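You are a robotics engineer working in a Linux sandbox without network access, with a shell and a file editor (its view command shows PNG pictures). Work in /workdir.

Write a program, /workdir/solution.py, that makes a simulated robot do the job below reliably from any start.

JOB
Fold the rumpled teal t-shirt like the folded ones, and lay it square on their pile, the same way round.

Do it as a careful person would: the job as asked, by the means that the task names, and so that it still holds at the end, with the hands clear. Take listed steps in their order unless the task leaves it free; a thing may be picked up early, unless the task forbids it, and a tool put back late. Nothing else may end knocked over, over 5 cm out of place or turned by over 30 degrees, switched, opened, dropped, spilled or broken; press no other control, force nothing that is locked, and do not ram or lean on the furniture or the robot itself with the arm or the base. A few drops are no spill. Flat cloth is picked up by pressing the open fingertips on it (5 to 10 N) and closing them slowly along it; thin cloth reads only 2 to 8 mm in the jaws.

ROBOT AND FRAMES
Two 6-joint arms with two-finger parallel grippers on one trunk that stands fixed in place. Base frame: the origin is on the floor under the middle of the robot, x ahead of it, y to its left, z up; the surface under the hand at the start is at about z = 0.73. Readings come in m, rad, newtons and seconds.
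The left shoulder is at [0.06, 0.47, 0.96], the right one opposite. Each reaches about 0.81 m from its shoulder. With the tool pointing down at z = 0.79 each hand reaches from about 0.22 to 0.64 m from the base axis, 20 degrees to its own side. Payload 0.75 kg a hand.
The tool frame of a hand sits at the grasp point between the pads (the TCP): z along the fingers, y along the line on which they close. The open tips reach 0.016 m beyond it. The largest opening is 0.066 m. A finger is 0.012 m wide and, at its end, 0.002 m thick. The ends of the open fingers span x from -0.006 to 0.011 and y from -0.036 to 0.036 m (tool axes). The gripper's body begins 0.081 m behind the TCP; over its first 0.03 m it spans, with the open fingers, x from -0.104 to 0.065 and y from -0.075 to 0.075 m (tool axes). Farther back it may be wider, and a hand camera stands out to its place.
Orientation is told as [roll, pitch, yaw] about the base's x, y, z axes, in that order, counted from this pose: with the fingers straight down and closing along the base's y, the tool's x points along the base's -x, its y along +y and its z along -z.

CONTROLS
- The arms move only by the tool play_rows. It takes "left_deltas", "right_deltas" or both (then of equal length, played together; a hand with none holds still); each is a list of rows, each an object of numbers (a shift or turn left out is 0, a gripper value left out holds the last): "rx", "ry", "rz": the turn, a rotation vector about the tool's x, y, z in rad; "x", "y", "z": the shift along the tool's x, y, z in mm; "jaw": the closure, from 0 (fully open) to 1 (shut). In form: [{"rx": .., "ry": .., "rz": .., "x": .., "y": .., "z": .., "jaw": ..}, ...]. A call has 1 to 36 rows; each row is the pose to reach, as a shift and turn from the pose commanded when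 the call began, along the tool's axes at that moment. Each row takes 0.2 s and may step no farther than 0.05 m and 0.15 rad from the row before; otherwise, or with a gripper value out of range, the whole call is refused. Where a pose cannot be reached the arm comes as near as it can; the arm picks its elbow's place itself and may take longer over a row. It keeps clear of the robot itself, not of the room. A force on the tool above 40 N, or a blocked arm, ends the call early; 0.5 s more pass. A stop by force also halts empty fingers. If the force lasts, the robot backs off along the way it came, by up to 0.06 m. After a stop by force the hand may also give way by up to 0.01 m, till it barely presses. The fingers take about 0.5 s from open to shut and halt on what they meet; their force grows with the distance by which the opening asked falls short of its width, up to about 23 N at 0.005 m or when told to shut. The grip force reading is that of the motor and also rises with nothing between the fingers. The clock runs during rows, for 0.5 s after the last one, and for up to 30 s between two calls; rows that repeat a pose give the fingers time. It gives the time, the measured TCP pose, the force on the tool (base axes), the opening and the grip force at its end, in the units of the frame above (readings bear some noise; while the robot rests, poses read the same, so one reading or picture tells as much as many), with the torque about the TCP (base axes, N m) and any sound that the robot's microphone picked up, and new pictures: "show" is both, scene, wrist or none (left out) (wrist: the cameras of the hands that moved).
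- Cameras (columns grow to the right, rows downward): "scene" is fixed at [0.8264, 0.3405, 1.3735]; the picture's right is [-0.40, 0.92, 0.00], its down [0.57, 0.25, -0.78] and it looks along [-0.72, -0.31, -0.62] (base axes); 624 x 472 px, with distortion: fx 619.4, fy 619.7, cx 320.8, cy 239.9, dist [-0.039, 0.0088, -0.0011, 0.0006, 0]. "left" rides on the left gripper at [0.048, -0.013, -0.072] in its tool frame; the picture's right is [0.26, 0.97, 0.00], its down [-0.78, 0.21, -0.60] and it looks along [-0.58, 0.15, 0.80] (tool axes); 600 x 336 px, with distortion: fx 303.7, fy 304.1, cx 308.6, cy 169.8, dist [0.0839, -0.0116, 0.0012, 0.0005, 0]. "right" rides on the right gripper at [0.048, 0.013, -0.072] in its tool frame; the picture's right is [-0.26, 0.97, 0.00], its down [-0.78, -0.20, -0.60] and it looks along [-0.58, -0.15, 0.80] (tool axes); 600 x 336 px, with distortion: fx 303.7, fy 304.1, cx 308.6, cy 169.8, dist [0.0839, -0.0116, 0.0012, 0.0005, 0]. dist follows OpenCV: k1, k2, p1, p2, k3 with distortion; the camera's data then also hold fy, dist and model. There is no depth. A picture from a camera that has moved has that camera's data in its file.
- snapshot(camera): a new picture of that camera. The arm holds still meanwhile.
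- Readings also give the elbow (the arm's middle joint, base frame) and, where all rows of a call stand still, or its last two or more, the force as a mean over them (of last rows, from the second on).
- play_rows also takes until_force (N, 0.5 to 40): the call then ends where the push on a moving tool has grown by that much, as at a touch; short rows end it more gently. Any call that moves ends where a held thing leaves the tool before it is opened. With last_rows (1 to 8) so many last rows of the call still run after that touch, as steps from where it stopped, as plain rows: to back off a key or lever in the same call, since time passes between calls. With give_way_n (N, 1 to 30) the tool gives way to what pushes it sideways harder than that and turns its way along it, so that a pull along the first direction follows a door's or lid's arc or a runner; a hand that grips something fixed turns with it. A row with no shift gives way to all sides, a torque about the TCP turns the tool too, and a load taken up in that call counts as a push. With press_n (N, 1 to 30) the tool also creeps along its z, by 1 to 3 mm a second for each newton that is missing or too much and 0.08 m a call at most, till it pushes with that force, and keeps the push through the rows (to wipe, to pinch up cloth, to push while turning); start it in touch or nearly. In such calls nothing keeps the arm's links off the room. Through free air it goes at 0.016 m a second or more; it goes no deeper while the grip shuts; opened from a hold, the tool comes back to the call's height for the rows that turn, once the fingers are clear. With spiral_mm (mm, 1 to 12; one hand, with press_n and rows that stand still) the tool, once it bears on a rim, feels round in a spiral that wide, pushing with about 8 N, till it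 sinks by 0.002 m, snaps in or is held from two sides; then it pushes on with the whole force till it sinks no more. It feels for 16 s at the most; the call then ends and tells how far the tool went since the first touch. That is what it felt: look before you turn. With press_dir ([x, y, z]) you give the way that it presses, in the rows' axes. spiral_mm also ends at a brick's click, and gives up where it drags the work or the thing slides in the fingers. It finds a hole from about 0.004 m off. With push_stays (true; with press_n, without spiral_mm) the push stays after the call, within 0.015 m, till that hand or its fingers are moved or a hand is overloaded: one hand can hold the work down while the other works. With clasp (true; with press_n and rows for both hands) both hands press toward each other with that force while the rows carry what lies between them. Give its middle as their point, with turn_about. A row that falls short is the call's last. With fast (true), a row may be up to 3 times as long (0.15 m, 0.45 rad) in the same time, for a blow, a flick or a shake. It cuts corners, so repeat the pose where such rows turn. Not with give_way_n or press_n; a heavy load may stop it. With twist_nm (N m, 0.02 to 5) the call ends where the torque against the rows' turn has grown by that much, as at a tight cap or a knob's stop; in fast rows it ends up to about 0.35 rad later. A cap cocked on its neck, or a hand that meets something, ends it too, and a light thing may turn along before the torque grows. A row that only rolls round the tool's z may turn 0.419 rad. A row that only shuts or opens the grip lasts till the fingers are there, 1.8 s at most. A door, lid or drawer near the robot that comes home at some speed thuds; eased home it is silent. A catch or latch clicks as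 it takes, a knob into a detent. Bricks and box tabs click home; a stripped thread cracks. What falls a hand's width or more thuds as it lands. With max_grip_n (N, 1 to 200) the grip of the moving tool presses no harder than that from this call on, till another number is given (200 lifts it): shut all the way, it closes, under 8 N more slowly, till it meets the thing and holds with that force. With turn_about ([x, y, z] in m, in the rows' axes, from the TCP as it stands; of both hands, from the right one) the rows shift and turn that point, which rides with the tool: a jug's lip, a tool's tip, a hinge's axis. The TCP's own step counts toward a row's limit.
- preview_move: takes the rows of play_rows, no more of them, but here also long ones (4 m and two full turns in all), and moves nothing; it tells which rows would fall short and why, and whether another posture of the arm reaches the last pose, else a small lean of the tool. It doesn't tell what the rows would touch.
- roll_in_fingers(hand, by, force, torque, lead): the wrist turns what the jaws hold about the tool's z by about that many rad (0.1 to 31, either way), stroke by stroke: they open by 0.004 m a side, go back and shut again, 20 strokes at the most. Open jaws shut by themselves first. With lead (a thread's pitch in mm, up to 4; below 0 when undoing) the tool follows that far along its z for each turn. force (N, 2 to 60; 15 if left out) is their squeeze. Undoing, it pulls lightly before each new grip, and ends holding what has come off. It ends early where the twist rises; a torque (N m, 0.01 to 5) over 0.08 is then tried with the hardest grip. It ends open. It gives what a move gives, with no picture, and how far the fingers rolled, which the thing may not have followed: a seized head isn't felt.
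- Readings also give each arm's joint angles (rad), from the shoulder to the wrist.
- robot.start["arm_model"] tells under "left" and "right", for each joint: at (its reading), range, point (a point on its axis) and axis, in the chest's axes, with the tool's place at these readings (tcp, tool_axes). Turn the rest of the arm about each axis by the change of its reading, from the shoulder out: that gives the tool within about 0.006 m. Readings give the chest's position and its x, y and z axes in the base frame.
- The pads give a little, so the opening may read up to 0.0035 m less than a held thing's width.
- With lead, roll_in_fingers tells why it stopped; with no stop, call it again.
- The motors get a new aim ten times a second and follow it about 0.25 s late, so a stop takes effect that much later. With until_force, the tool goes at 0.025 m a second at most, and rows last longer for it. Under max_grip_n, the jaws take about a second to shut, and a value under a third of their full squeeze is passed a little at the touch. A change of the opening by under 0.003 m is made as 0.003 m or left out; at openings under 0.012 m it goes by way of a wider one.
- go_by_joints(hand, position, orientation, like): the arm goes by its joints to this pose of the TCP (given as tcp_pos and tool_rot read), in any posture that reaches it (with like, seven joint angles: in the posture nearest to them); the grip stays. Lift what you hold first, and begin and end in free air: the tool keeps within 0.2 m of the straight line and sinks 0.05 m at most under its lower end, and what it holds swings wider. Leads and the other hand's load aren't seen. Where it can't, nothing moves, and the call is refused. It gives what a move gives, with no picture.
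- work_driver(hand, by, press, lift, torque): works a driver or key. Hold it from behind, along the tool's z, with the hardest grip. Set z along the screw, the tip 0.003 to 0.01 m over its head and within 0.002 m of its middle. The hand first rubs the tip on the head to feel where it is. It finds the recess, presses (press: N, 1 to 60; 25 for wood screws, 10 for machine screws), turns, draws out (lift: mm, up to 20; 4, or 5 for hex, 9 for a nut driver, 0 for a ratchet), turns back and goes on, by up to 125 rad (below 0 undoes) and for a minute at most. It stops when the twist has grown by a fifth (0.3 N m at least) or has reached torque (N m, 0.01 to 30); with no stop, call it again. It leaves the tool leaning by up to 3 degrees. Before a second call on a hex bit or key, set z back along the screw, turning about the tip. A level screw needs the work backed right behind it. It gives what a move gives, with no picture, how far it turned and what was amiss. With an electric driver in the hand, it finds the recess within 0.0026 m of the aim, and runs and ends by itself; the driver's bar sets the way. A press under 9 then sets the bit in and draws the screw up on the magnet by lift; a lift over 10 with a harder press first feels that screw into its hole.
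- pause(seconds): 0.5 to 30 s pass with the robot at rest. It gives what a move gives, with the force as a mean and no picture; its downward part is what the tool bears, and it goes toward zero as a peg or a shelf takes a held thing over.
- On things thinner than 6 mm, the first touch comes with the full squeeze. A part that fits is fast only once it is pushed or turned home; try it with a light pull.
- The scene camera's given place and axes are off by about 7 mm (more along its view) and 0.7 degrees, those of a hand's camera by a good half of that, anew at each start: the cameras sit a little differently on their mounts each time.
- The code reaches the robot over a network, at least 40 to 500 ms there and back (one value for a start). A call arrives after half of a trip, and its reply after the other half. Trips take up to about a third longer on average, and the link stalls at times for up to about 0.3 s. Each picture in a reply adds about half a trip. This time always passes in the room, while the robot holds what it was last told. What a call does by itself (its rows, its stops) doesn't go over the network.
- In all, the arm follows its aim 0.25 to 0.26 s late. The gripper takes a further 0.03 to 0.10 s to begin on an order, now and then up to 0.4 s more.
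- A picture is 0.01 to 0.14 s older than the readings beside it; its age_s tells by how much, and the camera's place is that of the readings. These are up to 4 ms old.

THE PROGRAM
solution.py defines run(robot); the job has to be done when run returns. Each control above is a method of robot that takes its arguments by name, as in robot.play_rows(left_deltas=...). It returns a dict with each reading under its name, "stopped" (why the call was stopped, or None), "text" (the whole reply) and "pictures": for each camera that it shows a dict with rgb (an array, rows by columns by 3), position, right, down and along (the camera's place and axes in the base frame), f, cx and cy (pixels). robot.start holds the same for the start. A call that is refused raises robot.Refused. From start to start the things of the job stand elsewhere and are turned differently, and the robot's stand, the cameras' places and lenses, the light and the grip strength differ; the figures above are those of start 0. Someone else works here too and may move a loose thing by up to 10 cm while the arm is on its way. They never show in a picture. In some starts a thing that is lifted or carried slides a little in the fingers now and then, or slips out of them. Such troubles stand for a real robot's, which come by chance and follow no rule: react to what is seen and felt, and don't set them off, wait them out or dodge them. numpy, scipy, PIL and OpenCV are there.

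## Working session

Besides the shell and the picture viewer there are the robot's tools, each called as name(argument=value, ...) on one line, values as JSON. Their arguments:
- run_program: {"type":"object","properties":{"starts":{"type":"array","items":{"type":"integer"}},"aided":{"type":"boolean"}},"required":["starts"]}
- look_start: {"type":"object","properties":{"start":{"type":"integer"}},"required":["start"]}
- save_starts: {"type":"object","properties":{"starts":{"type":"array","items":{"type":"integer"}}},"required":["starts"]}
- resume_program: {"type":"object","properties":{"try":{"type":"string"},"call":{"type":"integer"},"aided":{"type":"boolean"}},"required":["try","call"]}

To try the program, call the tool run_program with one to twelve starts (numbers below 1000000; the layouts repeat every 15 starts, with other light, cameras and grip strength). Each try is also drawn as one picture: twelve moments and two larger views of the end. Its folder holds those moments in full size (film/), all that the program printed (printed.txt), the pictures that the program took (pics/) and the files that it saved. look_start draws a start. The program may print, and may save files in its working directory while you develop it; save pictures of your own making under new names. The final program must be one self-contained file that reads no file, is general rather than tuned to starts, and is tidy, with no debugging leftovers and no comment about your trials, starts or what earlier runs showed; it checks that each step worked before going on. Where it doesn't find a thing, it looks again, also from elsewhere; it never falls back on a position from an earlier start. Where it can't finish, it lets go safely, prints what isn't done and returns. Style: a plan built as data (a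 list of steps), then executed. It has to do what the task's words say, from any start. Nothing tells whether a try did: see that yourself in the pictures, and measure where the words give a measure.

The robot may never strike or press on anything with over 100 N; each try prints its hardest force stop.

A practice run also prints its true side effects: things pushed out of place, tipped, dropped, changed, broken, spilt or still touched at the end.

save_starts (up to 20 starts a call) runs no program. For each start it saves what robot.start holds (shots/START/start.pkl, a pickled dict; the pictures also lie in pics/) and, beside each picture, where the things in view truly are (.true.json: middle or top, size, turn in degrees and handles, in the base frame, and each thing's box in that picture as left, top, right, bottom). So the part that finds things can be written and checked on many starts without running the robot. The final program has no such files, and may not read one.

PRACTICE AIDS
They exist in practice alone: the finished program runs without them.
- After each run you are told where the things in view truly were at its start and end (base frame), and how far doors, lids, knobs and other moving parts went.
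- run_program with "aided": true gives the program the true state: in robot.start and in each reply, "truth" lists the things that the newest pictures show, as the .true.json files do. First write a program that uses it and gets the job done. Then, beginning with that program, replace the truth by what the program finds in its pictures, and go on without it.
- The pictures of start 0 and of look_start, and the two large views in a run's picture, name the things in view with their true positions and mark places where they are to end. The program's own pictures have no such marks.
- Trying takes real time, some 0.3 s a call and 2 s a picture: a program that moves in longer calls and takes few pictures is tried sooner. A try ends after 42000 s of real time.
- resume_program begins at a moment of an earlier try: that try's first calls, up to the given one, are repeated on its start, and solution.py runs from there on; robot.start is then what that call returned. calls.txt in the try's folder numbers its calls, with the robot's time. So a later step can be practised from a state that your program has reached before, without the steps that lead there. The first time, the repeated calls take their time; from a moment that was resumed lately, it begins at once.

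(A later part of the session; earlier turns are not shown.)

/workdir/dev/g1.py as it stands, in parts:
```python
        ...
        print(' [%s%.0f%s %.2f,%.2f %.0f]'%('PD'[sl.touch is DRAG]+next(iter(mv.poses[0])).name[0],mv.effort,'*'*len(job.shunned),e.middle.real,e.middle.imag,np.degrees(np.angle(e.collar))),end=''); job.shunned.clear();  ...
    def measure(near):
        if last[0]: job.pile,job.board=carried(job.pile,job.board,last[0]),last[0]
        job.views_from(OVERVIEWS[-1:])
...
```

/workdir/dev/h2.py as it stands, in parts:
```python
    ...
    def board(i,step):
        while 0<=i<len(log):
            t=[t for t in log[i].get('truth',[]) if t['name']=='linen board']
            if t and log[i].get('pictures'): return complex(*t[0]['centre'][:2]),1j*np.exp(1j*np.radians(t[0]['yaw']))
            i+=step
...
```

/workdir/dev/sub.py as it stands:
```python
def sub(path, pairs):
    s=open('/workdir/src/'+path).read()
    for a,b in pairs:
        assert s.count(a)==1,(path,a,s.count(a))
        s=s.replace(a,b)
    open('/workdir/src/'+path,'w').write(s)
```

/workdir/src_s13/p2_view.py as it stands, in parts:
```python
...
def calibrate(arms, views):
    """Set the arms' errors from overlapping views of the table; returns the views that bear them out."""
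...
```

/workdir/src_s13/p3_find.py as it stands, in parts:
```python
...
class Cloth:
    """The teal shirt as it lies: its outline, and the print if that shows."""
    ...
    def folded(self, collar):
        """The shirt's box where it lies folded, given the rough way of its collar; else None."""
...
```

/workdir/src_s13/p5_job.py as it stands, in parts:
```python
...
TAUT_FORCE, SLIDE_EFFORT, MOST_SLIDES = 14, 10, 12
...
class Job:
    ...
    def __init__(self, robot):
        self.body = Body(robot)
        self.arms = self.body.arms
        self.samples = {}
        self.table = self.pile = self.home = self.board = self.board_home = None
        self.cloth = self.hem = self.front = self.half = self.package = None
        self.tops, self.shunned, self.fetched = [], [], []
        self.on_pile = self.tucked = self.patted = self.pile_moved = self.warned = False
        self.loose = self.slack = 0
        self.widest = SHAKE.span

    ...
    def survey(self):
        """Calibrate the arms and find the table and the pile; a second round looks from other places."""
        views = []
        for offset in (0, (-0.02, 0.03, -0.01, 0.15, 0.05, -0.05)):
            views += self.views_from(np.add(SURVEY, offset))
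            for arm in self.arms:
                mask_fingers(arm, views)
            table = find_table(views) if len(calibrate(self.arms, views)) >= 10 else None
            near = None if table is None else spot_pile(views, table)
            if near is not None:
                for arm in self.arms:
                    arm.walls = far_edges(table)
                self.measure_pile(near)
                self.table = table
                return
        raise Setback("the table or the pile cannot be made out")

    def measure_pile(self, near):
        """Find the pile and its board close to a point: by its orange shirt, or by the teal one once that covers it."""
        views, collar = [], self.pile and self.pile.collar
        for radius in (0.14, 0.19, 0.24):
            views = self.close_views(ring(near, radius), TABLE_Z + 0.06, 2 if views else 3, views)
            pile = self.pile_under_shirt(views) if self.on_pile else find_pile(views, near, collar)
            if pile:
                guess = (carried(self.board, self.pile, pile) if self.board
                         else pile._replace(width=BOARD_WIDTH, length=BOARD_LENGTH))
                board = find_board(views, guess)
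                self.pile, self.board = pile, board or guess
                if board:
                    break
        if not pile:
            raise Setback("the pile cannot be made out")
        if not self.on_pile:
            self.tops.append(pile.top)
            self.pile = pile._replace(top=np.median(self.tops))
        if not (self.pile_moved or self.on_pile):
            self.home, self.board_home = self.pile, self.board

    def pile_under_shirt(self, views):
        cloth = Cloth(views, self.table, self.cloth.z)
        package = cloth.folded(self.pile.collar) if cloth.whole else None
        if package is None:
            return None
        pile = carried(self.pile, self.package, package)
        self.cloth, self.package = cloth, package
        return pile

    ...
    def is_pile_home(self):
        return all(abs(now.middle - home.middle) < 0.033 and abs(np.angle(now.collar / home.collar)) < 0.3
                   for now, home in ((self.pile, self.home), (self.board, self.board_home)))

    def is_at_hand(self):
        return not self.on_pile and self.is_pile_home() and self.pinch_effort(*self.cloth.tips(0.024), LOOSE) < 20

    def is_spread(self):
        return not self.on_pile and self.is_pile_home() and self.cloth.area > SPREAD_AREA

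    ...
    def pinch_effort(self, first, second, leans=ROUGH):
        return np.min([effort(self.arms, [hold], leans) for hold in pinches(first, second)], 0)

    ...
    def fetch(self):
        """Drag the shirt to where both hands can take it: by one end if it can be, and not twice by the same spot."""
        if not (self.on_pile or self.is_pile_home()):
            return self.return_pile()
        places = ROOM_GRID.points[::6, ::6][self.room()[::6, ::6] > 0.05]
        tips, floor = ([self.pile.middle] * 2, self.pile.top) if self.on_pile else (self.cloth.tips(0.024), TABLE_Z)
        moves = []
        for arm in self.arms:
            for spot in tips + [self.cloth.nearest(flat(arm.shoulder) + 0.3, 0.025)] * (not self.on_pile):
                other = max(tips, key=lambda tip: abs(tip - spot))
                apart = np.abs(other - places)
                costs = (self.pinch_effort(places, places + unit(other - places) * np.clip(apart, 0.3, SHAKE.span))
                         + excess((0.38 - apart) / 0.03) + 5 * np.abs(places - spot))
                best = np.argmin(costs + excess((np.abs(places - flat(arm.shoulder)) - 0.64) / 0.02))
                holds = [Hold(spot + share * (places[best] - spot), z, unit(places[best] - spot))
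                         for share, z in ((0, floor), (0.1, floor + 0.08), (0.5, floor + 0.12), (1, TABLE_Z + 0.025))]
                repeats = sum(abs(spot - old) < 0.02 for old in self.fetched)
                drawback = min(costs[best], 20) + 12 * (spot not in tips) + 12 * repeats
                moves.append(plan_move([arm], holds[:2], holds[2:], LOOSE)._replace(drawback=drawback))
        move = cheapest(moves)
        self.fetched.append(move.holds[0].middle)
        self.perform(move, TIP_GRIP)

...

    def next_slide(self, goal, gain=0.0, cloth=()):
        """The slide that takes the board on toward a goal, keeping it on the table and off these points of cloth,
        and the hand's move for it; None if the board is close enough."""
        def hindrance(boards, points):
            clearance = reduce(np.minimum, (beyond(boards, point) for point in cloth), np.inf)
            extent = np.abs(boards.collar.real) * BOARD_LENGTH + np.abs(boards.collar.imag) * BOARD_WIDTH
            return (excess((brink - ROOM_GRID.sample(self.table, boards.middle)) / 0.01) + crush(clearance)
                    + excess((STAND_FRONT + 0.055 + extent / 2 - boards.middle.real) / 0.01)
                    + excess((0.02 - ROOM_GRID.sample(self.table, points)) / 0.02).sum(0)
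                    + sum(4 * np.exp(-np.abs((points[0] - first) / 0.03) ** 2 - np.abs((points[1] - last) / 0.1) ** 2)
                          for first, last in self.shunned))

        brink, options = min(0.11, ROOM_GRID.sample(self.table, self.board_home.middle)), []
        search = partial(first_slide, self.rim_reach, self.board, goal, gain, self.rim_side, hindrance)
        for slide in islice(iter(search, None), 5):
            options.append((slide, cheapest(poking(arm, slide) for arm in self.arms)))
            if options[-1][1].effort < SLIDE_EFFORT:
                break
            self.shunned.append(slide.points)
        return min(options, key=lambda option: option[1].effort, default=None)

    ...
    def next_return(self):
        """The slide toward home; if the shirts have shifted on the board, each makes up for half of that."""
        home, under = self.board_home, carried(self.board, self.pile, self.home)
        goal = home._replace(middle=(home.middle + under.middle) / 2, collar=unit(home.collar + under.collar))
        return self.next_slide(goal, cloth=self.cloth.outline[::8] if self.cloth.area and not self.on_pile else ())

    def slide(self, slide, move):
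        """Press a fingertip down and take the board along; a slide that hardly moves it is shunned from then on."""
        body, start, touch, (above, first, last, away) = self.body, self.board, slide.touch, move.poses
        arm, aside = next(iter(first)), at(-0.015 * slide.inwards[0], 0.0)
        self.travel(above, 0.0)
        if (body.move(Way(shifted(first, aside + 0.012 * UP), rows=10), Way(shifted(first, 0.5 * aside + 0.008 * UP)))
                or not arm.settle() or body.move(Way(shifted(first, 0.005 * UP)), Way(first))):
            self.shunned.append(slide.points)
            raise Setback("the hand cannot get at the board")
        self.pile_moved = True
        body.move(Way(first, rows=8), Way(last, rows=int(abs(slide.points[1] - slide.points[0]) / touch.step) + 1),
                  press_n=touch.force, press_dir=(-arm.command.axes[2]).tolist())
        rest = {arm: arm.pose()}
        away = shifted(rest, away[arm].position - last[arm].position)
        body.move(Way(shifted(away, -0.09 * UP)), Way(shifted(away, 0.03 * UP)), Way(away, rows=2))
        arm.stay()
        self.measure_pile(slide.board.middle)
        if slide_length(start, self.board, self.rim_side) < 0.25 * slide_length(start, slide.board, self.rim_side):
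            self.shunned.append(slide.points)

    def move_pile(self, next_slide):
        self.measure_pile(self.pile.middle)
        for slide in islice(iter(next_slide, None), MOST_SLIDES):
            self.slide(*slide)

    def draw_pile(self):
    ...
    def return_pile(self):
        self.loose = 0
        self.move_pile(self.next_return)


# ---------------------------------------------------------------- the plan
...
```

```bash
cd /workdir; cat src/p4_plan.py
```

```text
# ---------------------------------------------------------------- choosing poses

# Postures for looking, the same for both hands but mirrored: x, y, z, yaw, pitch, roll.
OVERVIEWS = [(0.48, 0.14, 1.15, 0.6, -0.6, -0.6), (0.4, 0.3, 1.2, 0.4, -0.4, -0.4), (0.28, 0.29, 1.2, 0.7, -0.7, -0.3)]
SURVEY = [(0.3, 0.27, 1.15, 1.8, -0.8, -0.5), (0.53, 0.24, 1.05, 1.8, -0.8, 0.5), (0.38, 0.15, 1.25, 0.8, -0.5, -0.6),
          *OVERVIEWS, (0.41, 0.13, 0.98, -0.5, -0.4, -0.6), (0.5, 0.2, 0.98, -1.0, -0.3, 0.5),
          (0.57, 0.25, 0.98, -2.3, -0.1, 0.4), (0.54, 0.13, 0.98, -2.7, -0.2, 0.3), (0.54, 0.29, 0.98, -2.6, 0.1, 0.0),
          (0.37, 0.13, 1.25, -2.7, -0.9, 0.5), (0.29, 0.22, 1.15, 2.4, -0.8, -0.6)]


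def posture(arm, x, y, z, yaw, pitch, roll):
    return Pose(np.array([x, y * arm.side, z]), tool_axes(yaw * arm.side, pitch, roll * arm.side))


def vantage(sample, points, z, earlier):
    """A pose from which the camera of a sample view sees these points whole, sharply and from a new side."""
    arm, random = sample.arm, np.random.default_rng(len(earlier))
    yaw, pitch, roll, distance, across, down = random.uniform(
        (-np.pi, -1.0, -0.7, 0.25, -0.25, -0.25), (np.pi, 0.6, 0.7, 0.6, 0.25, 0.05), (30000, 6)).T
    axes = tool_axes(yaw, pitch, roll)
    camera = axes @ sample.mount.axes
    sight = np.einsum("nij,nj->ni", camera, at(across + 1j * down, 1.0))
    origin = at(points.mean(), z) - distance[:, None] * sight
    position = origin - axes @ sample.mount.position
    free = np.pad(~arm.fingers[1:-1, 1:-1], 1).astype(np.uint8)
    margin = cv2.remap(cv2.distanceTransform(free, cv2.DIST_L2, 3),
                       sample.pixels_of((at(points, z) - origin[:, None]) @ camera), None, cv2.INTER_NEAREST)
    slant = flat(sight) / -sight[:, 2]
    x, y, height = position.T
    cost = (arm.strain(position, axes, 0.88) + excess((0.97 - height) / 0.02) + excess((x - 0.72) / 0.03)
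            + excess(-y * arm.side / 0.03) + excess((18 - margin) / 6).sum(1)
            + 5 * distance + np.abs(slant) ** 2 + 0.03 * ((arm.solve(position, axes)[0] - arm.angles) ** 2).sum(1))
    for view in earlier:
        ray = at(points.mean(), z) - view.camera().position
        cost += 4 * np.exp(-np.abs(slant - flat(ray) / -ray[2]) ** 2 / 0.4 ** 2)
    return Pose(position[cost.argmin()], axes[cost.argmin()])


# Fingertips with cloth between them: their middle and height, the line from the right hand to the left,
# how far apart they are, and how far the fingers had best lean ahead, square to that line.
Hold = namedtuple("Hold", "middle z line span lean", defaults=(0.0, 0.0))


def tip_of(arm, hold):
    return at(hold.middle + arm.side * hold.line * hold.span / 2, hold.z)


def pinches(first, second, z=TABLE_Z):
    """The two ways of taking a pair of points, one with each hand."""
    return [Hold((first + second) / 2, z, sign * unit(first - second), np.abs(first - second)) for sign in (1, -1)]


class Leans:
    """Attitudes that a hand may take on a line of cloth, and how awkward it is to pinch in each.

    The fingers close across the line, and in the pinch their tips are level. `care` tells how much twisting
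    the cloth matters, `stride` how far a joint may turn from one hold to the next.
    """

    def __init__(self, yaws, pitches, rolls, care, stride):
        self.care, self.stride = care, stride
        yaw, pitch, roll = (part.ravel() for part in np.meshgrid(yaws, pitches, rolls))
        self.axes = tool_axes(yaw, pitch, roll)
        self.ahead = np.arctan2(-self.axes[:, 1, 2], -self.axes[:, 2, 2])
        self.awkward = care * yaw ** 2 + pitch ** 2 + excess((np.abs(pitch) - 0.6) / 0.1)
        self.pinching = np.flatnonzero(np.isclose(roll, 0) & (np.abs(pitch) < 0.8) & (care * yaw ** 2 < 2.5))


ROUGH = Leans([0.0], fan(0.9, 13), fan(1.4, 9), 6, 3.0)
WRY = Leans(fan(0.6, 5), fan(0.75, 11), [0.0], 6, 3.0)
FINE = Leans(fan(0.9, 13), fan(0.9, 13), fan(1.5, 21), 6, 1.2)
LOOSE = Leans(fan(1.5, 13), fan(0.9, 13), fan(1.5, 11), 0.4, 1.5)
ALOFT = Leans(fan(0.3, 3), fan(0.75, 7), fan(1.2, 9), 6, 3.0)


def crowding(arm, hold, axes):
    """Grows from 0 as the gripper's body nears the plane halfway to the other hand."""
    span = np.asarray(hold.span)[..., None]
    inward = -arm.side * flat(gripper_body(-FINGERTIP * axes[..., 2], axes)) / np.asarray(hold.line)[..., None, None]
    return (span > 0) * excess((inward.real.max(-1) + 0.014 - span / 2) / 0.005)


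def route(arm, holds, leans, pile):
    """How hard it is to pinch at the first hold and go through the others, and the hand's axes at each.

    The fields of the holds may be arrays, to weigh many moves at once.
    """
    totals, attitudes, pinching = [], [], leans.pinching
    twist = leans.care * (1 - leans.axes[pinching, 0] @ leans.axes[:, 0].T)
    for facing in (1, -1):
        total, chosen, angles = 0, [], []
        for hold in holds:
            axes = ((tool_axes(np.angle(facing * hold.line)) @ FINGERS_DOWN)[..., None, :, :]
                    @ (leans.axes if chosen else leans.axes[pinching]))
            tip = tip_of(arm, hold)[..., None, :]
            cost = 3 * arm.strain(tip - FINGERTIP * axes[..., 2], axes, pile=pile) + 3 * crowding(arm, hold, axes)
            if chosen:
                cost = cost + 0.25 * (facing * leans.ahead - np.asarray(hold.lean)[..., None]) ** 2
                cost = cost[..., None, :] + twist
                axes = np.take_along_axis(axes, cost.argmin(-1)[..., None, None], -3)
                total = total + cost.min(-1)
            else:
                total = cost + leans.awkward[pinching]
            chosen.append(axes)
            angles.append(arm.solve(tip - FINGERTIP * axes[..., 2], axes)[0])
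        totals.append(total + 10 * excess(np.abs(np.diff(angles, axis=0)) - leans.stride).sum((0, -1)))
        attitudes.append(np.stack(chosen, -3))
    totals, attitudes = np.concatenate(totals, -1), np.concatenate(attitudes, -4)
    best = totals.argmin(-1)[..., None, None, None, None]
    return totals.min(-1), np.take_along_axis(attitudes, best, -4)[..., 0, :, :, :]


def crossing(hold):
    """Grows from 0 as the hands cross over."""
    return excess((-hold.line.imag - 0.2) / 0.15)


def effort(arms, holds, leans=ROUGH, pile=None):
    """A rough measure of how hard these moves are."""
    return sum(route(arm, holds, leans, pile)[0] for arm in arms) + (len(arms) > 1) * crossing(holds[0])


def stretch(arms, holds):
    """A still rougher measure: it grows from 0 as the holds get too far from the shoulders."""
    return sum(excess((np.linalg.norm(tip_of(arm, hold) - arm.shoulder, axis=-1) - 0.72) / 0.03)
               for hold in holds for arm in arms)


def gap(poses):
    """The least distance between the middle lines of the two arms."""
    lines = []
    for arm, pose in poses.items():
        joints = arm.links(arm.solve(*pose)[0])[0]
        lines.append(np.r_[np.linspace(joints[2], joints[4], 7), np.linspace(joints[4], pose.position, 5)])
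    return np.linalg.norm(lines[0][:, None] - lines[1], axis=-1).min() if len(lines) > 1 else np.inf


# How hard a move is, the poses of the hands at each hold, the number of the hold at which the cloth hangs before
# it is laid down, and what else speaks against the move.
Move = namedtuple("Move", "effort holds poses hang drawback", defaults=(0, 0.0))


def cheapest(moves):
    return min(moves, key=lambda move: move.effort + move.drawback)


def plan_move(arms, lift, lay, leans=FINE, pile=None):
    holds = lift + lay
    cost, poses = 0, [{} for _ in holds]
    for arm in arms:
        own, attitudes = route(arm, holds, leans, pile)
        for hold, axes, stop in zip(holds, attitudes, poses):
            stop[arm] = Pose(tip_of(arm, hold) - FINGERTIP * axes[:, 2], axes)
        cost += own
    return Move(cost + sum(excess((0.135 - gap(stop)) / 0.01) for stop in poses), holds, poses, len(lift))


def swing_between(first, last):
    """The angle from one line of the hands to another, the way round that does not cross the arms."""
    return np.angle(last / 1j) - np.angle(first / 1j)


def lifting(pinch, hang, clear):
    """Holds that take the cloth from the pinch straight up by `clear` and then round to where it hangs."""
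    swing = swing_between(pinch.line, hang.line)
    count = max(3, int(np.ceil(abs(swing) / 0.45)))
    return [pinch] + [Hold(pinch.middle + share * (hang.middle - pinch.middle),
                           pinch.z + max(np.sqrt(share) * (hang.z - pinch.z), clear),
                           pinch.line * np.exp(1j * share * swing),
                           pinch.span + share * (hang.span - pinch.span), share * hang.lean)
                      for share in np.arange(count) / count]


# How cloth is laid down by dragging it: the span of the hands; their way, as distance still to go and
# height; the outline that the cloth will have, as distance behind the hands + i * place along their line;
# and how far it is first lifted straight up.
Drape = namedtuple("Drape", "span way outline clear", defaults=(0.06,))


def drape_holds(drape, middle, line, trail, floor=TABLE_Z):
    return [Hold(middle - 1j * line * trail * behind, floor + height, line, drape.span, 0.5 * trail)
            for behind, height in drape.way]


def cramp(room, points):
    """Grows from 0 as cloth at these points nears the bounds of the room."""
    margin = ROOM_GRID.sample(room, points)
    return (excess((0.015 - margin) / 0.012) + 0.15 * excess(1 - margin / 0.06)).sum(0)


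def plan_drape(arms, room, pinch, drape, trail, afterwards, leans=FINE):
    """The best move that takes the cloth at the pinch and lays it down again within the room.

    The cloth comes to lie ahead of the hands' line if `trail` is 1 and behind it if -1. `afterwards` tells how
    hard the next step would be, given a function that places points of the drape's outline on the table.
    """
    middles, lines = (part.ravel() for part in np.meshgrid(
        ROOM_GRID.points[::5, ::5][room[::5, ::5] > 0], 1j * np.exp(1j * np.radians(np.arange(-96, 97, 8)))))

    def place(local, part=slice(None)):
        return middles[part] + lines[part] * (local.imag - 1j * trail * local.real)

    cost = cramp(room, place(drape.outline[:, None])) + 0.3 * swing_between(pinch.line, lines) ** 2
    far = stretch(arms, drape_holds(drape, middles, lines, trail))
    best = np.argsort(cost + far)[:4000]
    middles, lines, cost, far = middles[best], lines[best], cost[best], far[best]
    cost = cost + np.concatenate([afterwards(partial(place, part=slice(k, k + 500))) for k in range(0, len(cost), 500)])
    best = np.argsort(cost + far)[:500]
    middles, lines, cost = middles[best], lines[best], cost[best]
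    holds = drape_holds(drape, middles, lines, trail)
    rough = cost + effort(arms, [holds[-1] if leans is LOOSE else pinch._replace(line=pinch.line + 0 * lines)] + holds,
                          ROUGH)
    moves = []
    for k in np.argsort(rough)[:8]:
        holds = drape_holds(drape, middles[k], lines[k], trail)
        moves.append(plan_move(arms, lifting(pinch, holds[0], drape.clear), holds, leans)._replace(drawback=cost[k]))
    return cheapest(moves)


# The board is dragged outward by a fingertip on its rim, where a slip does no harm, and pushed inward by an edge.
# For each: how far beyond the edge and how high it is touched, the run-up, the downward force, the way per row, the
# bearings from straight inward, how well the board follows along the edge, and how readily it turns (see `strokes`).
Touch = namedtuple("Touch", "margin z run_up force step bearings follows turns")
PUSH_CONE = 0.5
DRAG = Touch(-0.014, BOARD_Z, 0.0, 12, 0.022, np.pi + fan(1.65, 25), 0.93, (28, 19))
PUSH = Touch(0.002, TABLE_Z, 0.011, 5, 0.011, fan(PUSH_CONE, 9), 0.7, (28, 28))
# How far from its corners the board is touched, and how far from its middle its friction acts.
CORNER_GAP, GYRATION = 0.025, 0.14
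# A finger on the rim leans away from the shirts by at least this slope; tilted too far, its tip has no hold.
RIM_LEAN, MOST_TILT = 0.38, 0.68


def strokes(touch, outward):
    """Straight slides by one edge of the board, in the board's frame.

    For each: where the fingertip is set down and where it ends, the way to the shirts, how the board shifts and
    turns, and what speaks against it. A stroke across the edge turns the board the more, the nearer to a corner
    it acts; a stroke along the edge turns it less.
    """
    depth, extent = (BOARD_WIDTH / 2, BOARD_LENGTH / 2) if outward.imag else (BOARD_LENGTH / 2, BOARD_WIDTH / 2)
    places, lengths, bearings = (part.ravel() for part in np.meshgrid(
        fan(extent - CORNER_GAP, 7), np.linspace(0.02, 0.16, 9), touch.bearings))
    spots, ways, frame = places + 1j * (depth + touch.margin), -1j * np.exp(1j * bearings), -1j * outward
    followed, slants = lengths * (touch.follows * ways.real + 1j * ways.imag), 1
    for _ in range(4):
        step = followed / slants / 4
        angle = touch.turns[0] * spots.real * step.imag - touch.turns[1] * spots.imag * step.real
        slants = slants * np.exp(1j * angle)
    glancing = (touch is PUSH) * excess((np.abs(bearings - np.angle(slants)) - PUSH_CONE) / 0.12)
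    return np.array([frame * (spots - touch.run_up * ways), frame * (spots + (lengths + 0.012) * ways),
                     -outward + 0 * spots, frame * (spots * (1 - slants) + followed), slants, glancing])


def slide_length(board, goal, side):
    """About how far the board has to be slid, by the rim on one side, to come to a goal; a turn may take a detour."""
    slant = np.angle(goal.collar / board.collar)
    shift = (goal.middle - board.middle) / (board.collar * np.exp(0.5j * slant))
    twist = GYRATION ** 2 * slant + side * shift.real * BOARD_WIDTH / 3
    return np.hypot(shift.real, np.maximum(np.abs(shift.imag), np.abs(twist) / (BOARD_LENGTH / 2 - CORNER_GAP)))


def rim_attitudes(inwards, count):
    """Attitudes for the shut fingers at the rim, the shirts lying toward `inwards`; how awkward each is, and the
    way up from there. The fingers had best turn their flat side to the shirts."""
    axes = tool_axes(*(part.ravel() for part in np.meshgrid(
        np.linspace(-np.pi, np.pi, 2 * count - 2, endpoint=False), fan(MOST_TILT, count), fan(MOST_TILT, count))))
    lean = (flat(axes[..., 2]) / inwards[:, None]).real.min(0) / -axes[:, 2, 2]
    axes = axes[(lean > RIM_LEAN) & (-axes[:, 2, 2] > np.cos(MOST_TILT))]
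    awkward = 12 * (1 + axes[:, 2, 2]) + 6 * (flat(axes[..., 0]) / inwards[0]).real ** 2
    return axes, awkward, 0.11 * UP - 0.06 * axes[..., 2]


class RimReach:
    """Maps of how hard it is for each hand to touch the rim, one for each way that the shirts may lie from there."""

    GRID, WAYS = Grid(0.17 - 0.65j, 0.9 + 0.25j, 0.03), 18

    def __init__(self, arms):
        self.maps = np.zeros((len(arms), self.WAYS + 1, *self.GRID.shape))
        for k, inward in enumerate(np.exp(1j * np.linspace(-np.pi, np.pi, self.WAYS + 1))):
            axes, awkward, lift = rim_attitudes(np.array([inward]), 7)
            down = at(self.GRID.points, BOARD_Z)[..., None, :] - FINGERTIP * axes[..., 2]
            for own, arm in zip(self.maps, arms):
                own[k] = np.sqrt((3 * arm.strain(down, axes) + arm.strain(down + lift, axes) + awkward / 2).min(-1))

    def effort(self, points, inwards):
        """How hard it is for the better hand to go from one point of the rim to another."""
        index = (points - self.GRID.low) / self.GRID.cell
        where = np.broadcast_arrays((np.angle(inwards) / np.pi + 1) * self.WAYS / 2, index.real, index.imag)
        return np.min([(map_coordinates(own, where, order=1, mode="nearest") ** 2).sum(0) for own in self.maps], 0)


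# Where the fingertip is set down and where it ends, the way to the shirts at each, how it touches,
# and where the board then lies.
Slide = namedtuple("Slide", "points inwards touch board")


def first_slide(reach, board, goal, gain, side, hindrance):
    """Search for the fewest straight slides that bring the board close to a goal.

    Returns the first of them, or None if the board is close enough. Getting there is worth at least `gain` slides.
    `hindrance` tells what speaks against places of the board and of the fingertip.
    """
    def distance(boards):
        return (np.abs(boards.middle - goal.middle) / 0.012) ** 2 + (np.angle(boards.collar / goal.collar) / 0.13) ** 2

    def miss(boards):
        return distance(boards) * max(1, gain / (distance(board) + 0.5))

    drags, pushes = strokes(DRAG, 1j * side), [strokes(PUSH, edge) for edge in (1j * side, 1, -1)]
    downs, ups, inward, shifts, slants, glancing = np.hstack([drags] + pushes)
    # For each place reached: the board's middle and collar, the first stroke, the cost so far and that expected in all.
    waiting, visited = np.array([[board.middle, board.collar, -1, 0, 0]]), []
    best, slides = (miss(board) - 1, None), None
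    for _ in range(40):
        cells = np.round(waiting[:, 0] / 0.025) + 100 * np.round(np.angle(waiting[:, 1]) / 0.1)
        fresh = np.setdiff1d(np.unique(cells, return_index=True)[1], np.flatnonzero(np.isin(cells, visited)))
        if not len(fresh):
            break
        visited.extend(cells[fresh[:30]])
        before, stroke = (part.ravel() for part in np.meshgrid(fresh[:30], np.arange(len(shifts))))
        middles, collars, firsts, costs, _ = waiting[before].T
        ends = board._replace(middle=middles + collars * shifts[stroke], collar=collars * slants[stroke])
        points = middles + collars * np.array([downs[stroke], ups[stroke]])
        inwards = inward[stroke] * np.array([collars, ends.collar])
        to_go = slide_length(ends, goal, side)
        costs = ((costs + glancing[stroke]).real + 0.5 + 4 * to_go
                 + 0.4 * reach.effort(points, inwards) + hindrance(ends, points))
        slides, firsts = (slides, firsts.real.astype(int)) if slides else ((points, inwards, ends), stroke)
        totals = costs + miss(ends)
        if totals.min() < best[0]:
            best = (totals.min(), firsts[totals.argmin()])
        reached = np.c_[ends.middle, ends.collar, firsts, costs, costs + 12 * to_go]
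        waiting = np.r_[waiting[fresh[30:]], reached[costs < 40]]
        waiting = waiting[np.argsort(waiting[:, 4].real)][:np.sum(waiting[:, 4].real < best[0])]
    (points, inwards, ends), first = slides, best[1]
    if first is None:
        return None
    return Slide(points[:, first], inwards[:, first], DRAG if first < drags.shape[1] else PUSH, some(ends, first))


def poking(arm, slide):
    """A move in one attitude: down with the shut fingers on the slide's first point, along to its last, and up."""
    axes, awkward, lift = rim_attitudes(slide.inwards, 19)
    ends = np.array([(-0.006, 0.0, FINGERTIP), (0.011, 0.0, FINGERTIP)]) @ np.swapaxes(axes, -1, -2)
    end = np.take_along_axis(ends, ends[..., 2].argmin(-1)[:, None, None], 1)[:, 0]
    way = at(np.linspace(*slide.points, 4), slide.touch.z)[:, None] - end
    pressed = way[[0, -1]] - 0.02 * UP
    way = np.r_[way[:1] + lift, way, way[-1:] + lift]
    angles = arm.solve(way, axes)[0]
    cost = (arm.strain(way, axes).sum(0) + arm.strain(pressed, axes, 0.0).sum(0) + awkward
            + 0.02 * ((angles[0] - arm.angles) ** 2).sum(1)
            + 10 * excess(np.abs(np.diff(angles, axis=0)) - 1).sum((0, 2)))
    best = cost.argmin()
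    return Move(cost[best], slide.points, [{arm: Pose(position, axes[best])} for position in way[[0, 1, -2, -1], best]])
```

```bash
cd /workdir; python - <<'E'
exec(open('/workdir/dev/sub.py').read())
sub('p5_job.py',[
("""self.on_pile = self.tucked = self.patted = self.pile_moved = self.warned = False""",
 """self.on_pile = self.tucked = self.patted = self.pile_moved = self.drawn = self.warned = False"""),
("""        for offset in (0, (-0.02, 0.03, -0.01, 0.15, 0.05, -0.05)):
""","""        for offset, enough in ((0, 20), ((-0.02, 0.03, -0.01, 0.15, 0.05, -0.05), 10)):
"""),
("len(calibrate(self.arms, views)) >= 10 else","len(calibrate(self.arms, views)) >= enough else"),
("""    def measure_pile(self, near):
        \"\"\"Find the pile and its board close to a point: by its orange shirt, or by the teal one once that covers it.\"\"\"
        views, collar = [], self.pile and self.pile.collar
""","""    def measure_pile(self, near, collar=None):
        \"\"\"Find the pile and its board close to a point, with the collar roughly this way if that is known.

        The pile is found by its orange shirt, or by the teal one once that covers it.
        \"\"\"
        views = []
"""),
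("pile = self.pile_under_shirt(views) if","pile = self.pile_under_shirt(views, collar) if"),
("""    def pile_under_shirt(self, views):
        cloth = Cloth(views, self.table, self.cloth.z)
        package = cloth.folded(self.pile.collar) if""","""    def pile_under_shirt(self, views, collar):
        cloth = Cloth(views, self.table, self.cloth.z)
        package = cloth.folded(collar) if"""),
("""        return not self.on_pile and self.is_pile_home() and self.pinch_effort(""","""        return not (self.on_pile or self.drawn) and self.pinch_effort("""),
("""        return not self.on_pile and self.is_pile_home() and self.cloth.area""","""        return not (self.on_pile or self.drawn) and self.cloth.area"""),
("""        if not (self.on_pile or self.is_pile_home()):
""","""        if self.drawn and not self.on_pile:
"""),
("""        return self.next_slide(goal, cloth=self.cloth.outline[::8] if self.cloth.area and not self.on_pile else ())
""","""        cloth = self.cloth.outline[::8] if self.cloth.area and not self.on_pile else ()
        return self.next_slide(goal, 0 if self.is_pile_home() else 12, cloth)
"""),
("def next_slide(self, goal, gain=0.0, cloth=()):","def next_slide(self, goal, gain, cloth):"),
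("""        self.pile_moved = True
""","""        self.pile_moved = self.drawn = True
"""),
("self.measure_pile(slide.board.middle)","self.measure_pile(slide.board.middle, slide.board.collar)"),
("""        self.measure_pile(self.pile.middle)
        for slide in islice(iter(next_slide, None), MOST_SLIDES):
            self.slide(*slide)
""","""        self.measure_pile(self.pile.middle, self.pile.collar)
        for slide in islice(iter(next_slide, None), MOST_SLIDES):
            self.slide(*slide)
"""),
("""        self.loose = 0
        self.move_pile(self.next_return)
""","""        self.loose = 0
        self.move_pile(self.next_return)
        self.drawn, self.shunned = False, []
"""),
])
E
grep -n "next_slide\|drawn\|pile_moved\|is_pile_home" src/p5_job.py; cat dev/g1.sh; cat dev/x7.py | head -60; cat dev/y.py
```

```text
14:# The rows for each leg of FLATTEN: it swings the shirt out beyond the hands' reach before it is drawn flat.
84:        self.on_pile = self.tucked = self.patted = self.pile_moved = self.drawn = self.warned = False
156:        if not (self.pile_moved or self.on_pile):
228:    def is_pile_home(self):
233:        return not (self.on_pile or self.drawn) and self.pinch_effort(*self.cloth.tips(0.024), LOOSE) < 20
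236:        return not (self.on_pile or self.drawn) and self.cloth.area > SPREAD_AREA
295:        return self.is_patted() and self.is_pile_home()
396:        if self.drawn and not self.on_pile:
610:    def next_slide(self, goal, gain, cloth):
637:        return self.next_slide(goal, gain / 2, self.cloth.outline[::8]) if gain > 2 else None
644:        return self.next_slide(goal, 0 if self.is_pile_home() else 12, cloth)
655:        self.pile_moved = self.drawn = True
666:    def move_pile(self, next_slide):
668:        for slide in islice(iter(next_slide, None), MOST_SLIDES):
677:        self.drawn, self.shunned = False, []
731:        if left and job.pile_moved and not job.is_pile_home():
cd /workdir
(OUT=a python dev/g1.py $1 $2 $3 $4 > /tmp/a.txt 2>&1 &  OUT=b python dev/g1.py $5 $6 $7 $8 > /tmp/b.txt 2>&1; wait); cat /tmp/a.txt /tmp/b.txt | grep -v "^   BAD" | cut -c1-600; python -c "
import cv2,numpy as np
cv2.imwrite('/workdir/viz/a.png',np.vstack([cv2.imread('/workdir/viz/a.png'),cv2.imread('/workdir/viz/b.png')]))"
plain_run, plain_print = run, print
def instrument(robot):
    global PLAN, print
    def print(*a): note(*a)
    def wrap(name, before=None, after=None):
        inner = getattr(Job, name)
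        def outer(job, *a, **k):
            old = robot.tag
            if before: before(job, *a, **k)
            try: return inner(job, *a, **k)
            finally:
                if after: after(job, *a, **k)
                robot.tag = old
        setattr(Job, name, outer)
    def tag(t): return lambda job, *a, **k: setattr(robot, 'tag', t)
    def looked(job):
        if job.cloth is not None: note(f'  [{len(robot.log)-1}] {(time.time()-T0)/60:.0f}min', seen(job))
        save(job, robot)
        if time.time()-T0 > LIMIT*60: raise TimeoutError
    def made(job, r): robot.arms = job.arms; JOB.append(job); RESTORE and restore(job); SETUP(job)
    wrap('__init__', after=made); wrap('look', tag('look'), looked); wrap('survey', tag('survey'))
    wrap('measure_pile', tag('pile'), lambda job, near: job.pile and note('    pile', np.round(job.pile.middle, 3), round(np.degrees(np.angle(job.pile.collar))), rigid(robot)))
    wrap('pinch', lambda job, move, *a, **k: note(f'    cost {move.effort:.1f}+{move.drawback:.1f}', np.round([move.holds[0].middle, move.holds[-1].middle], 2), np.degrees(np.angle([move.holds[0].line, move.holds[-1].line])).round()))
    wrap('slide', lambda job, sl, move: note(f'    [{len(robot.log)}] slide {"P" if sl.touch is PUSH else "D"}{next(iter(move.poses[0])).name[0]}{move.effort:.0f} sh{len(job.shunned)}', np.round((move.holds[0]-job.board.middle)/job.board.collar, 3), np.round((move.holds[1]-move.holds[0])/job.board.collar, 3), '->', np.round(sl.board.middle, 3), round(np.degrees(np.angle(sl.board.collar)))))
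    wrap('pinch', after=lambda job, move, o: note('    grip', [a.width for a in move.poses[0]]))
    wrap('let_go', lambda job, arms, *a: note('    held', [a.width for a in arms]))
    wrap('pull_taut', after=lambda job, *a: note('    span', round(np.linalg.norm(np.subtract(*[a.goal.position + FINGERTIP * a.goal.axes[:, 2] for a in job.arms])), 3)))
    for step in PLAN: wrap(step.act.__name__, tag(step.act.__name__))
    PLAN = [s._replace(act=getattr(Job, s.act.__name__), name=s.act.__name__) for s in PLAN]
LIMIT = 200; JOB = []; RESTORE = True; SETUP = lambda job: None
def run(robot):
    robot = Logged(robot); instrument(robot); vary()
    try: plain_run(robot)
    except TimeoutError: note('TIME')
    except Exception: note(traceback.format_exc()[-900:]); plain_print('CRASH')
    finally:
        save(JOB[0], robot); note(teal_truth(robot), rigid(robot))
    plain_print(' '.join(l.strip()[:12] for l in open('notes.txt') if l[0] not in ' {' or 'setback' in l))
RESTORE = False; LIMIT = 130
def true_state(robot):
    tr = {x['name']: x for o in robot.log for x in o.get('truth', [])}
    if 'small teal t-shirt' not in tr: return ''
    O, T = tr['folded orange t-shirt'], tr['small teal t-shirt']; m = complex(*O['centre'][:2]); c = np.exp(1j*np.radians(O['yaw']+90))
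    loc = lambda p: (complex(*p[:2])-m)/c*1000
    return ' '.join([f'      T ctr {loc(T["centre"]):.0f} top {T["top_z"]} neck {loc(T["neck"]):.0f} C', *[f'{p:.0f}' for p in sorted((loc(p) for p in T['corners']), key=np.angle)], rigid(robot)])
def vary():
    look = Job.look
    def look2(job):
        look(job)
        if job.on_pile: note(true_state(job.body.robot), 'loose', job.loose, 'print', job.cloth.emblem and f'{job.print_miss()*1000:.0f}', *([f'{m:.0f}' for m in job.corner_misses()*1000] + [f'fault {job.fault()*1000:.0f}'] if job.package else []))
    Job.look = look2
    EXTRA()
EXTRA = lambda: None
```

```bash
cd /workdir; sed -i "s/lambda job, near: job.pile and note/lambda job, *a: job.pile and note/" dev/x7.py; cat dev/q3.py; time bash dev/g1.sh 105 106 107 108 109 110 111 112
```

```text
# single-hand pictures of plain runs from the halved shirt on, cropped round the teal: q3.py RUN,RUN count
exec(open('/workdir/dev/f0.py').read())
T=[]
for r in [r for p in sys.argv[1].split(',') for r in runs(p)]:
    F=[f for f in sorted(glob.glob(r+'/pics/*.png'),key=lambda f:(int(os.path.basename(f).split('_')[0]),f)) if 'scene' not in f]
    num=[int(os.path.basename(f).split('_')[0]) for f in F]; row=[]
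    for f,k in zip(F,num):
        if num.count(k)>1: continue
        im=cv2.imread(f); b,g,rr=np.moveaxis(blur(im,1)+4,-1,0); orange=(np.log(rr/g)>np.maximum(0.33,-1.3*np.log(b/g))).sum()
        c=outline_of(morph((np.log(rr/g)<-0.22)&(g>45)&(np.log(b/g)<0.1),cv2.MORPH_OPEN,2))
        if c is None or cv2.contourArea(c)<6000 or orange>5000: continue
        (x,y),rad=cv2.minEnclosingCircle(c); h=min(rad*1.2,190)
        M=np.array([[130/h,0,130-x*130/h],[0,130/h,130-y*130/h]]); t=cv2.warpAffine(im,M,(260,260),flags=cv2.INTER_CUBIC)
        cv2.putText(t,r.split('start')[1]+' '+str(k),(5,18),0,0.6,(255,255,255),2); row.append(t)
    row=row[:int(sys.argv[2])]; T+=row+[row[0]*0]*(-len(row)%6)
sheet(T,6)
rim 3s 105 eff 2.6  3.2+5 (3s)  3.0+4 (4s)  2.0+0 (5s)  2.5+10 (19s)
    Traceback (most recent call last):
  File "/workdir/dev/g1.py", line 52, in <module>
    job.draw_pile(); st=job.pile; t.line(box(st),(0,128,255),True); t.line([st.middle,st.middle+0.1*st.collar],(0,128,255))
    ~~~~~~~~~~~~~^^
  File "<string>", line 1906, in draw_pile
  File "<string>", line 1901, in move_pile
TypeError: measure() takes 1 positional argument but 2 were given
rim 3s 109 eff 1.0  1.4+7 (3s)  0.8+7 (4s)  2.0+0 (5s)  2.4+22 (19s)
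    Traceback (most recent call last):
  File "/workdir/dev/g1.py", line 52, in <module>
    job.draw_pile(); st=job.pile; t.line(box(st),(0,128,255),True); t.line([st.middle,st.middle+0.1*st.collar],(0,128,255))
    ~~~~~~~~~~~~~^^
  File "<string>", line 1906, in draw_pile
  File "<string>", line 1901, in move_pile
TypeError: measure() takes 1 positional argument but 2 were given
real	0m37.090s
user	1m8.411s
sys	0m4.615s
```

```bash
cd /workdir; grep -n "def measure" dev/*.py; sed -i 's/def measure(near):/def measure(near,collar=None):/' dev/g1.py; time bash dev/g1.sh 105 106 107 108 109 110 111 112
```

```text
dev/g1.py:43:    def measure(near):
rim 3s 105 eff 2.6  3.2+5 (3s)  3.0+4 (4s)  2.0+0 (5s)  2.5+10 (20s)
     <1790 0.54,-0.14 110> [Dr2 0.63,-0.21 50] <624 0.54,-0.14 110> [Pr1 0.73,-0.23 81] <805 0.54,-0.14 110> [Dr4 0.60,-0.19 107] <80 0.54,-0.14 110> [Dr1 0.54,-0.15 110] clear 0.034  2.7+1 (1s)  2.1+0 (0s)  38.5+2 (1s)   BAD row left 0 [ 0.584 -0.044  0.808] [-0.78  1.22  0.52  0.04  0.65 -0.06] 0.598

     <12 0.76,-0.23 50> [Pr1 0.63,-0.15 89] <12 0.76,-0.23 50> [Pr3 0.75,-0.22 81] <12 0.76,-0.23 50> [Dr1 0.65,-0.19 52] <12 0.76,-0.23 50> [Pr4 0.76,-0.23 51] home True 0.010  bad 15 t 375 mem 380
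rim 2s 106 eff 0.4  0.7+0 (3s)  0.6+0 (3s)  1.1+0 (4s)  0.5+4 (18s)
     <529 0.44,-0.20 -47> [Dr1 0.38,-0.26 -18] <64 0.44,-0.20 -47> [Dl2 0.43,-0.20 -40] clear 0.030  3.8+0 (1s)  0.4+0 (1s)  6.4+1 (1s)
     <12 0.43,-0.36 -2> [Pl2 0.40,-0.26 -18] <12 0.43,-0.36 -2> [Pr1 0.43,-0.36 -2] home True 0.006  bad 0 t 279 mem 402
rim 3s 107 eff 0.1  0.3+0 (3s)  0.4+0 (4s)  1.1+0 (5s)  0.8+7 (20s)
     <1804 0.40,-0.20 -57> [Dr1 0.44,-0.44 -25] <779 0.44,-0.20 -42> [Dr1 0.40,-0.30 -14] <169 0.44,-0.20 -42> [Dr1 0.39,-0.26 -14] <92 0.44,-0.18 -42> [Dr1 0.42,-0.25 -22] <55 0.44,-0.20 -42> [Pr1 0.47,-0.28 -37] <84 0.44,-0.20 -42> [Pr1 0.43,-0.21 -42] clear 0.033  1.2+0 (1s)  0.6+0 (1s)  5.2+0 (2s)
     <12 0.37,-0.50 3> [Pl4 0.41,-0.29 -20] <12 0.37,-0.50 3> [Pr1 0.38,-0.42 2] <12 0.37,-0.50 3> [Pr1 0.37,-0.50 1] home True 0.015  bad 0 t 367 mem 403
rim 2s 108 eff 0.1  0.4+0 (3s)  0.4+0 (4s)  1.1+0 (4s)  0.8+8 (18s)
     <1909 0.44,-0.20 -45> [Dr1 0.42,-0.38 -19] <402 0.44,-0.20 -45> [Dr1 0.40,-0.27 -24] <65 0.44,-0.20 -45> [Dl2 0.43,-0.20 -42] clear 0.025  1.0+0 (1s)  0.4+0 (0s)  6.1+0 (1s)
     <12 0.41,-0.51 -0> [Pl4 0.40,-0.29 -15] <12 0.41,-0.51 -0> [Pr1 0.39,-0.41 -20] <12 0.41,-0.51 -0> [Pr1 0.41,-0.52 0] home True 0.005  bad 0 t 314 mem 411
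rim 3s 109 eff 1.0  1.4+7 (3s)  0.8+7 (3s)  2.0+0 (5s)  2.4+22 (20s)
     <3535 0.40,-0.12 -14> [Dr1 0.64,-0.34 34] <2066 0.40,-0.12 -14> [Dr1 0.51,-0.27 17] <473 0.40,-0.12 -14> [Dr1 0.41,-0.16 -2] <4 0.40,-0.12 -14> [Dl1 0.39,-0.12 -10] clear 0.042  2.8+4 (1s)  3.3+0 (0s)  31.5+5 (1s)
     <12 0.80,-0.35 46> [Dl2 0.50,-0.03 -6] <12 0.80,-0.35 46> [Pl4 0.56,-0.14 14] <12 0.80,-0.35 46> [Pr2 0.66,-0.23 30] <12 0.80,-0.35 46> [Pr1 0.77,-0.32 44] <12 0.80,-0.35 46> [Pr2 0.80,-0.34 49] home True 0.012  bad 0 t 387 mem 380
rim 2s 110 eff 0.2  0.5+0 (3s)  0.4+0 (3s)  1.1+0 (5s)  0.8+7 (19s)
     <1837 0.40,-0.20 -57> [Dr1 0.44,-0.43 -26] <683 0.44,-0.20 -42> [Dr1 0.40,-0.28 -21] <82 0.44,-0.20 -42> [Dr1 0.41,-0.27 -25] <60 0.44,-0.20 -42> [Dl3 0.43,-0.21 -40] clear 0.030  1.3+0 (1s)  0.6+0 (1s)  5.7+0 (1s)
     <12 0.39,-0.51 2> [Pl2 0.41,-0.27 -18] <12 0.39,-0.51 3> [Pr1 0.43,-0.38 2] <12 0.39,-0.51 3> [Pr1 0.39,-0.51 3] home True 0.001  bad 0 t 331 mem 403
rim 2s 111 eff 0.0  0.2+0 (3s)  0.3+0 (3s)  1.1+0 (5s)  1.0+7 (19s)
     <1787 0.44,-0.20 -46> [Dr1 0.42,-0.37 -14] <424 0.44,-0.20 -46> [Dr2 0.49,-0.33 -38] <247 0.44,-0.20 -46> [Pr1 0.43,-0.21 -48] clear 0.032  1.1+0 (1s)  0.5+0 (1s)  5.3+0 (2s)
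     <12 0.38,-0.51 -1> [Pl4 0.39,-0.30 -21] <12 0.38,-0.51 -1> [Pr1 0.38,-0.44 -3] <12 0.38,-0.51 -1> [Pr1 0.38,-0.51 -4] home True 0.002  bad 0 t 315 mem 410
rim 3s 112 eff 5.3  5.9+8 (3s)  0.8+7 (3s)  1.6+0 (5s)  3.9+22 (19s)
     <3435 0.42,-0.14 -12> [Dr1 0.63,-0.34 30] <1859 0.42,-0.14 -12> [Dr1 0.50,-0.26 13] <353 0.42,-0.14 -12> [Dr1 0.42,-0.18 -1] <20 0.42,-0.14 -12> [Dl1 0.42,-0.14 -10] <1 0.42,-0.14 -12> clear 0.042  2.1+10 (1s)  1.2+0 (0s)  18.2+7 (1s)
     <12 0.77,-0.37 48> [Pl5 0.46,-0.22 5] <12 0.77,-0.37 48> [Pr1 0.61,-0.25 6] <12 0.77,-0.37 48> [Pr1 0.66,-0.34 35] <12 0.77,-0.37 48> [Pr1 0.77,-0.38 49] home True 0.006  bad 0 t 372 mem 414
real	3m8.081s
user	5m53.177s
sys	0m14.261s
```

```bash
cd /workdir; cp -r src src_s14; python dev/q3.py 049_start214,049_start225 12
```

```text
(no output)
```

View /workdir/viz/a.png

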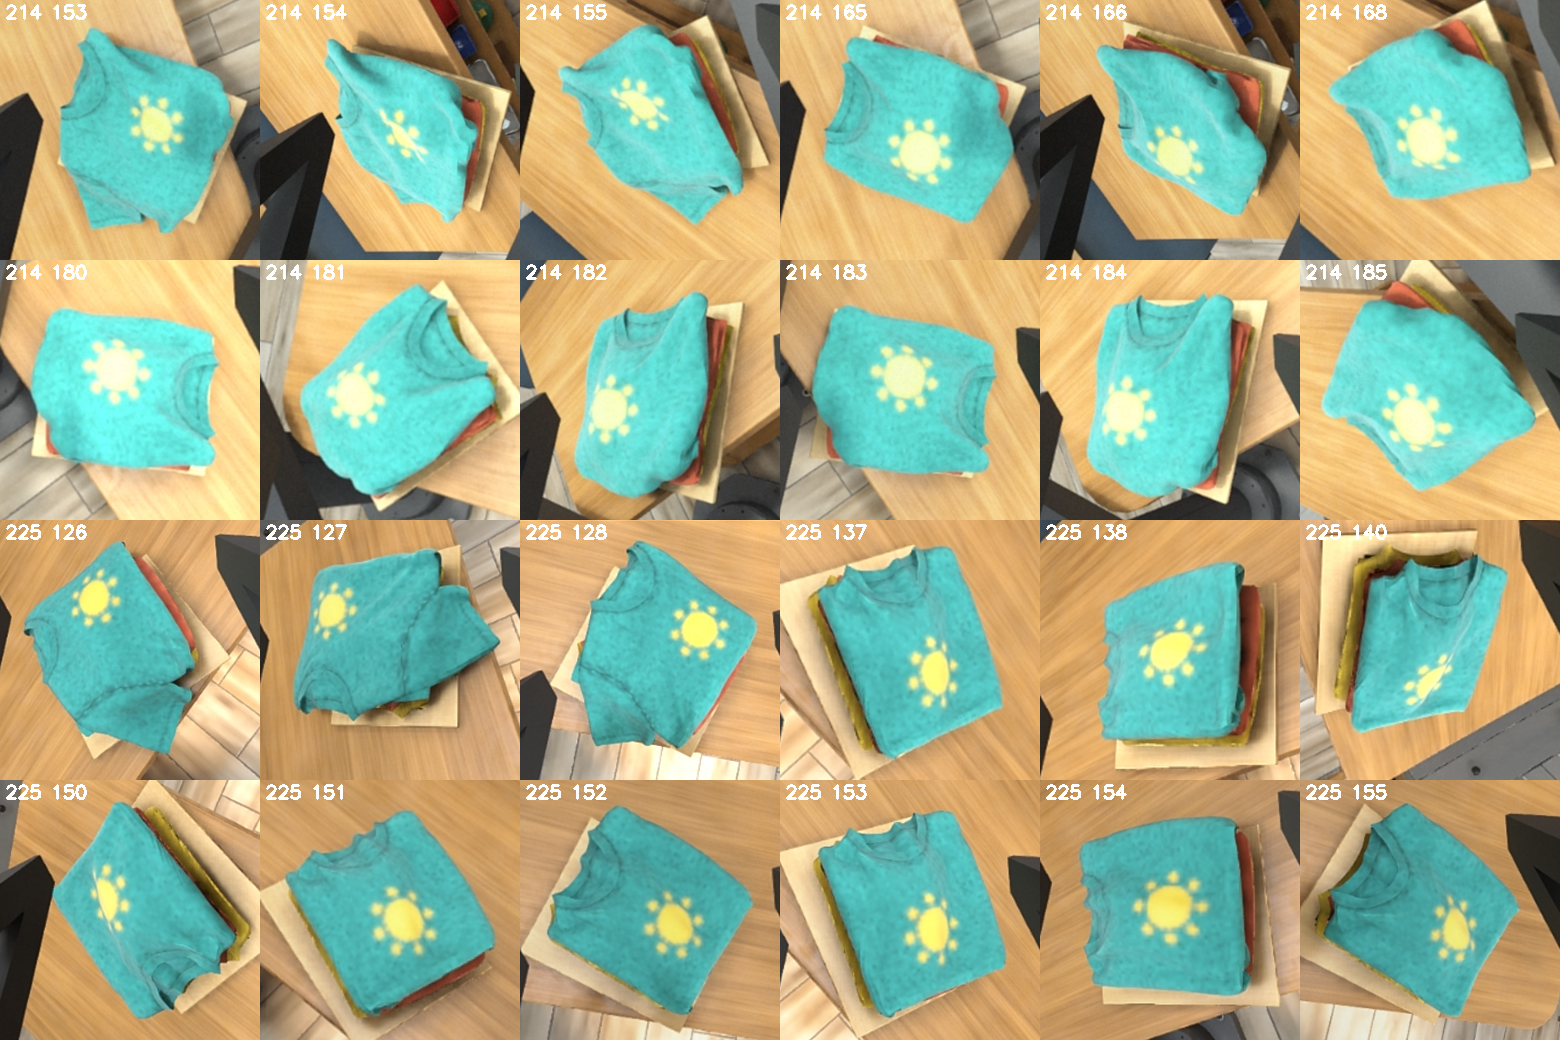

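```bash
cd /workdir; cat dev/q4.py; ls runs/049_start214/pics | grep png | awk -F_ '$1>=85 && $1<=155' | tr '\n' ' '; ls runs/049_start214 runs/049_start214/film
```

```text
# raw pictures of a plain run: q4.py RUN first count [step] [scale]
exec(open('/workdir/dev/f0.py').read())
r=runs(sys.argv[1])[0]; F=[f for f in sorted(glob.glob(r+'/pics/*.png'),key=lambda f:(int(os.path.basename(f).split('_')[0]),f)) if 'scene' not in f and int(os.path.basename(f).split('_')[0])>=int(sys.argv[2])]
step=int(sys.argv[4]) if len(sys.argv)>4 else 1; s=float(sys.argv[5]) if len(sys.argv)>5 else 0.5; T=[]
for f in F[::step][:int(sys.argv[3])]:
    t=cv2.resize(cv2.imread(f),None,fx=s,fy=s,interpolation=cv2.INTER_AREA); cv2.putText(t,os.path.basename(f)[:-4],(5,16),0,0.5,(255,255,255),2); T.append(t)
sheet(T,int(1500/(600*s)))
085_right.png 086_right.png 087_right.png 094_right.png 096_right.png 097_right.png 104_right.png 105_right.png 106_right.png 113_right.png 115_right.png 116_right.png 125_right.png 126_right.png 127_right.png 129_left.png 129_right.png 130_left.png 130_right.png 131_left.png 131_right.png 132_left.png 132_right.png 133_left.png 133_right.png 134_left.png 134_right.png 136_left.png 136_right.png 137_left.png 137_right.png 138_left.png 138_right.png 139_left.png 139_right.png 140_left.png 140_right.png 141_left.png 141_right.png 142_left.png 142_right.png 146_left.png 146_right.png 153_right.png 154_right.png 155_right.png runs/049_start214:
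calls.txt
film
film.png
pics
printed.txt
solution.py

runs/049_start214/film:
00_0s.png
01_27s.png
02_85s.png
03_112s.png
04_152s.png
05_208s.png
06_267s.png
07_336s.png
08_425s.png
09_505s.png
10_633s.png
11_760s.png
```

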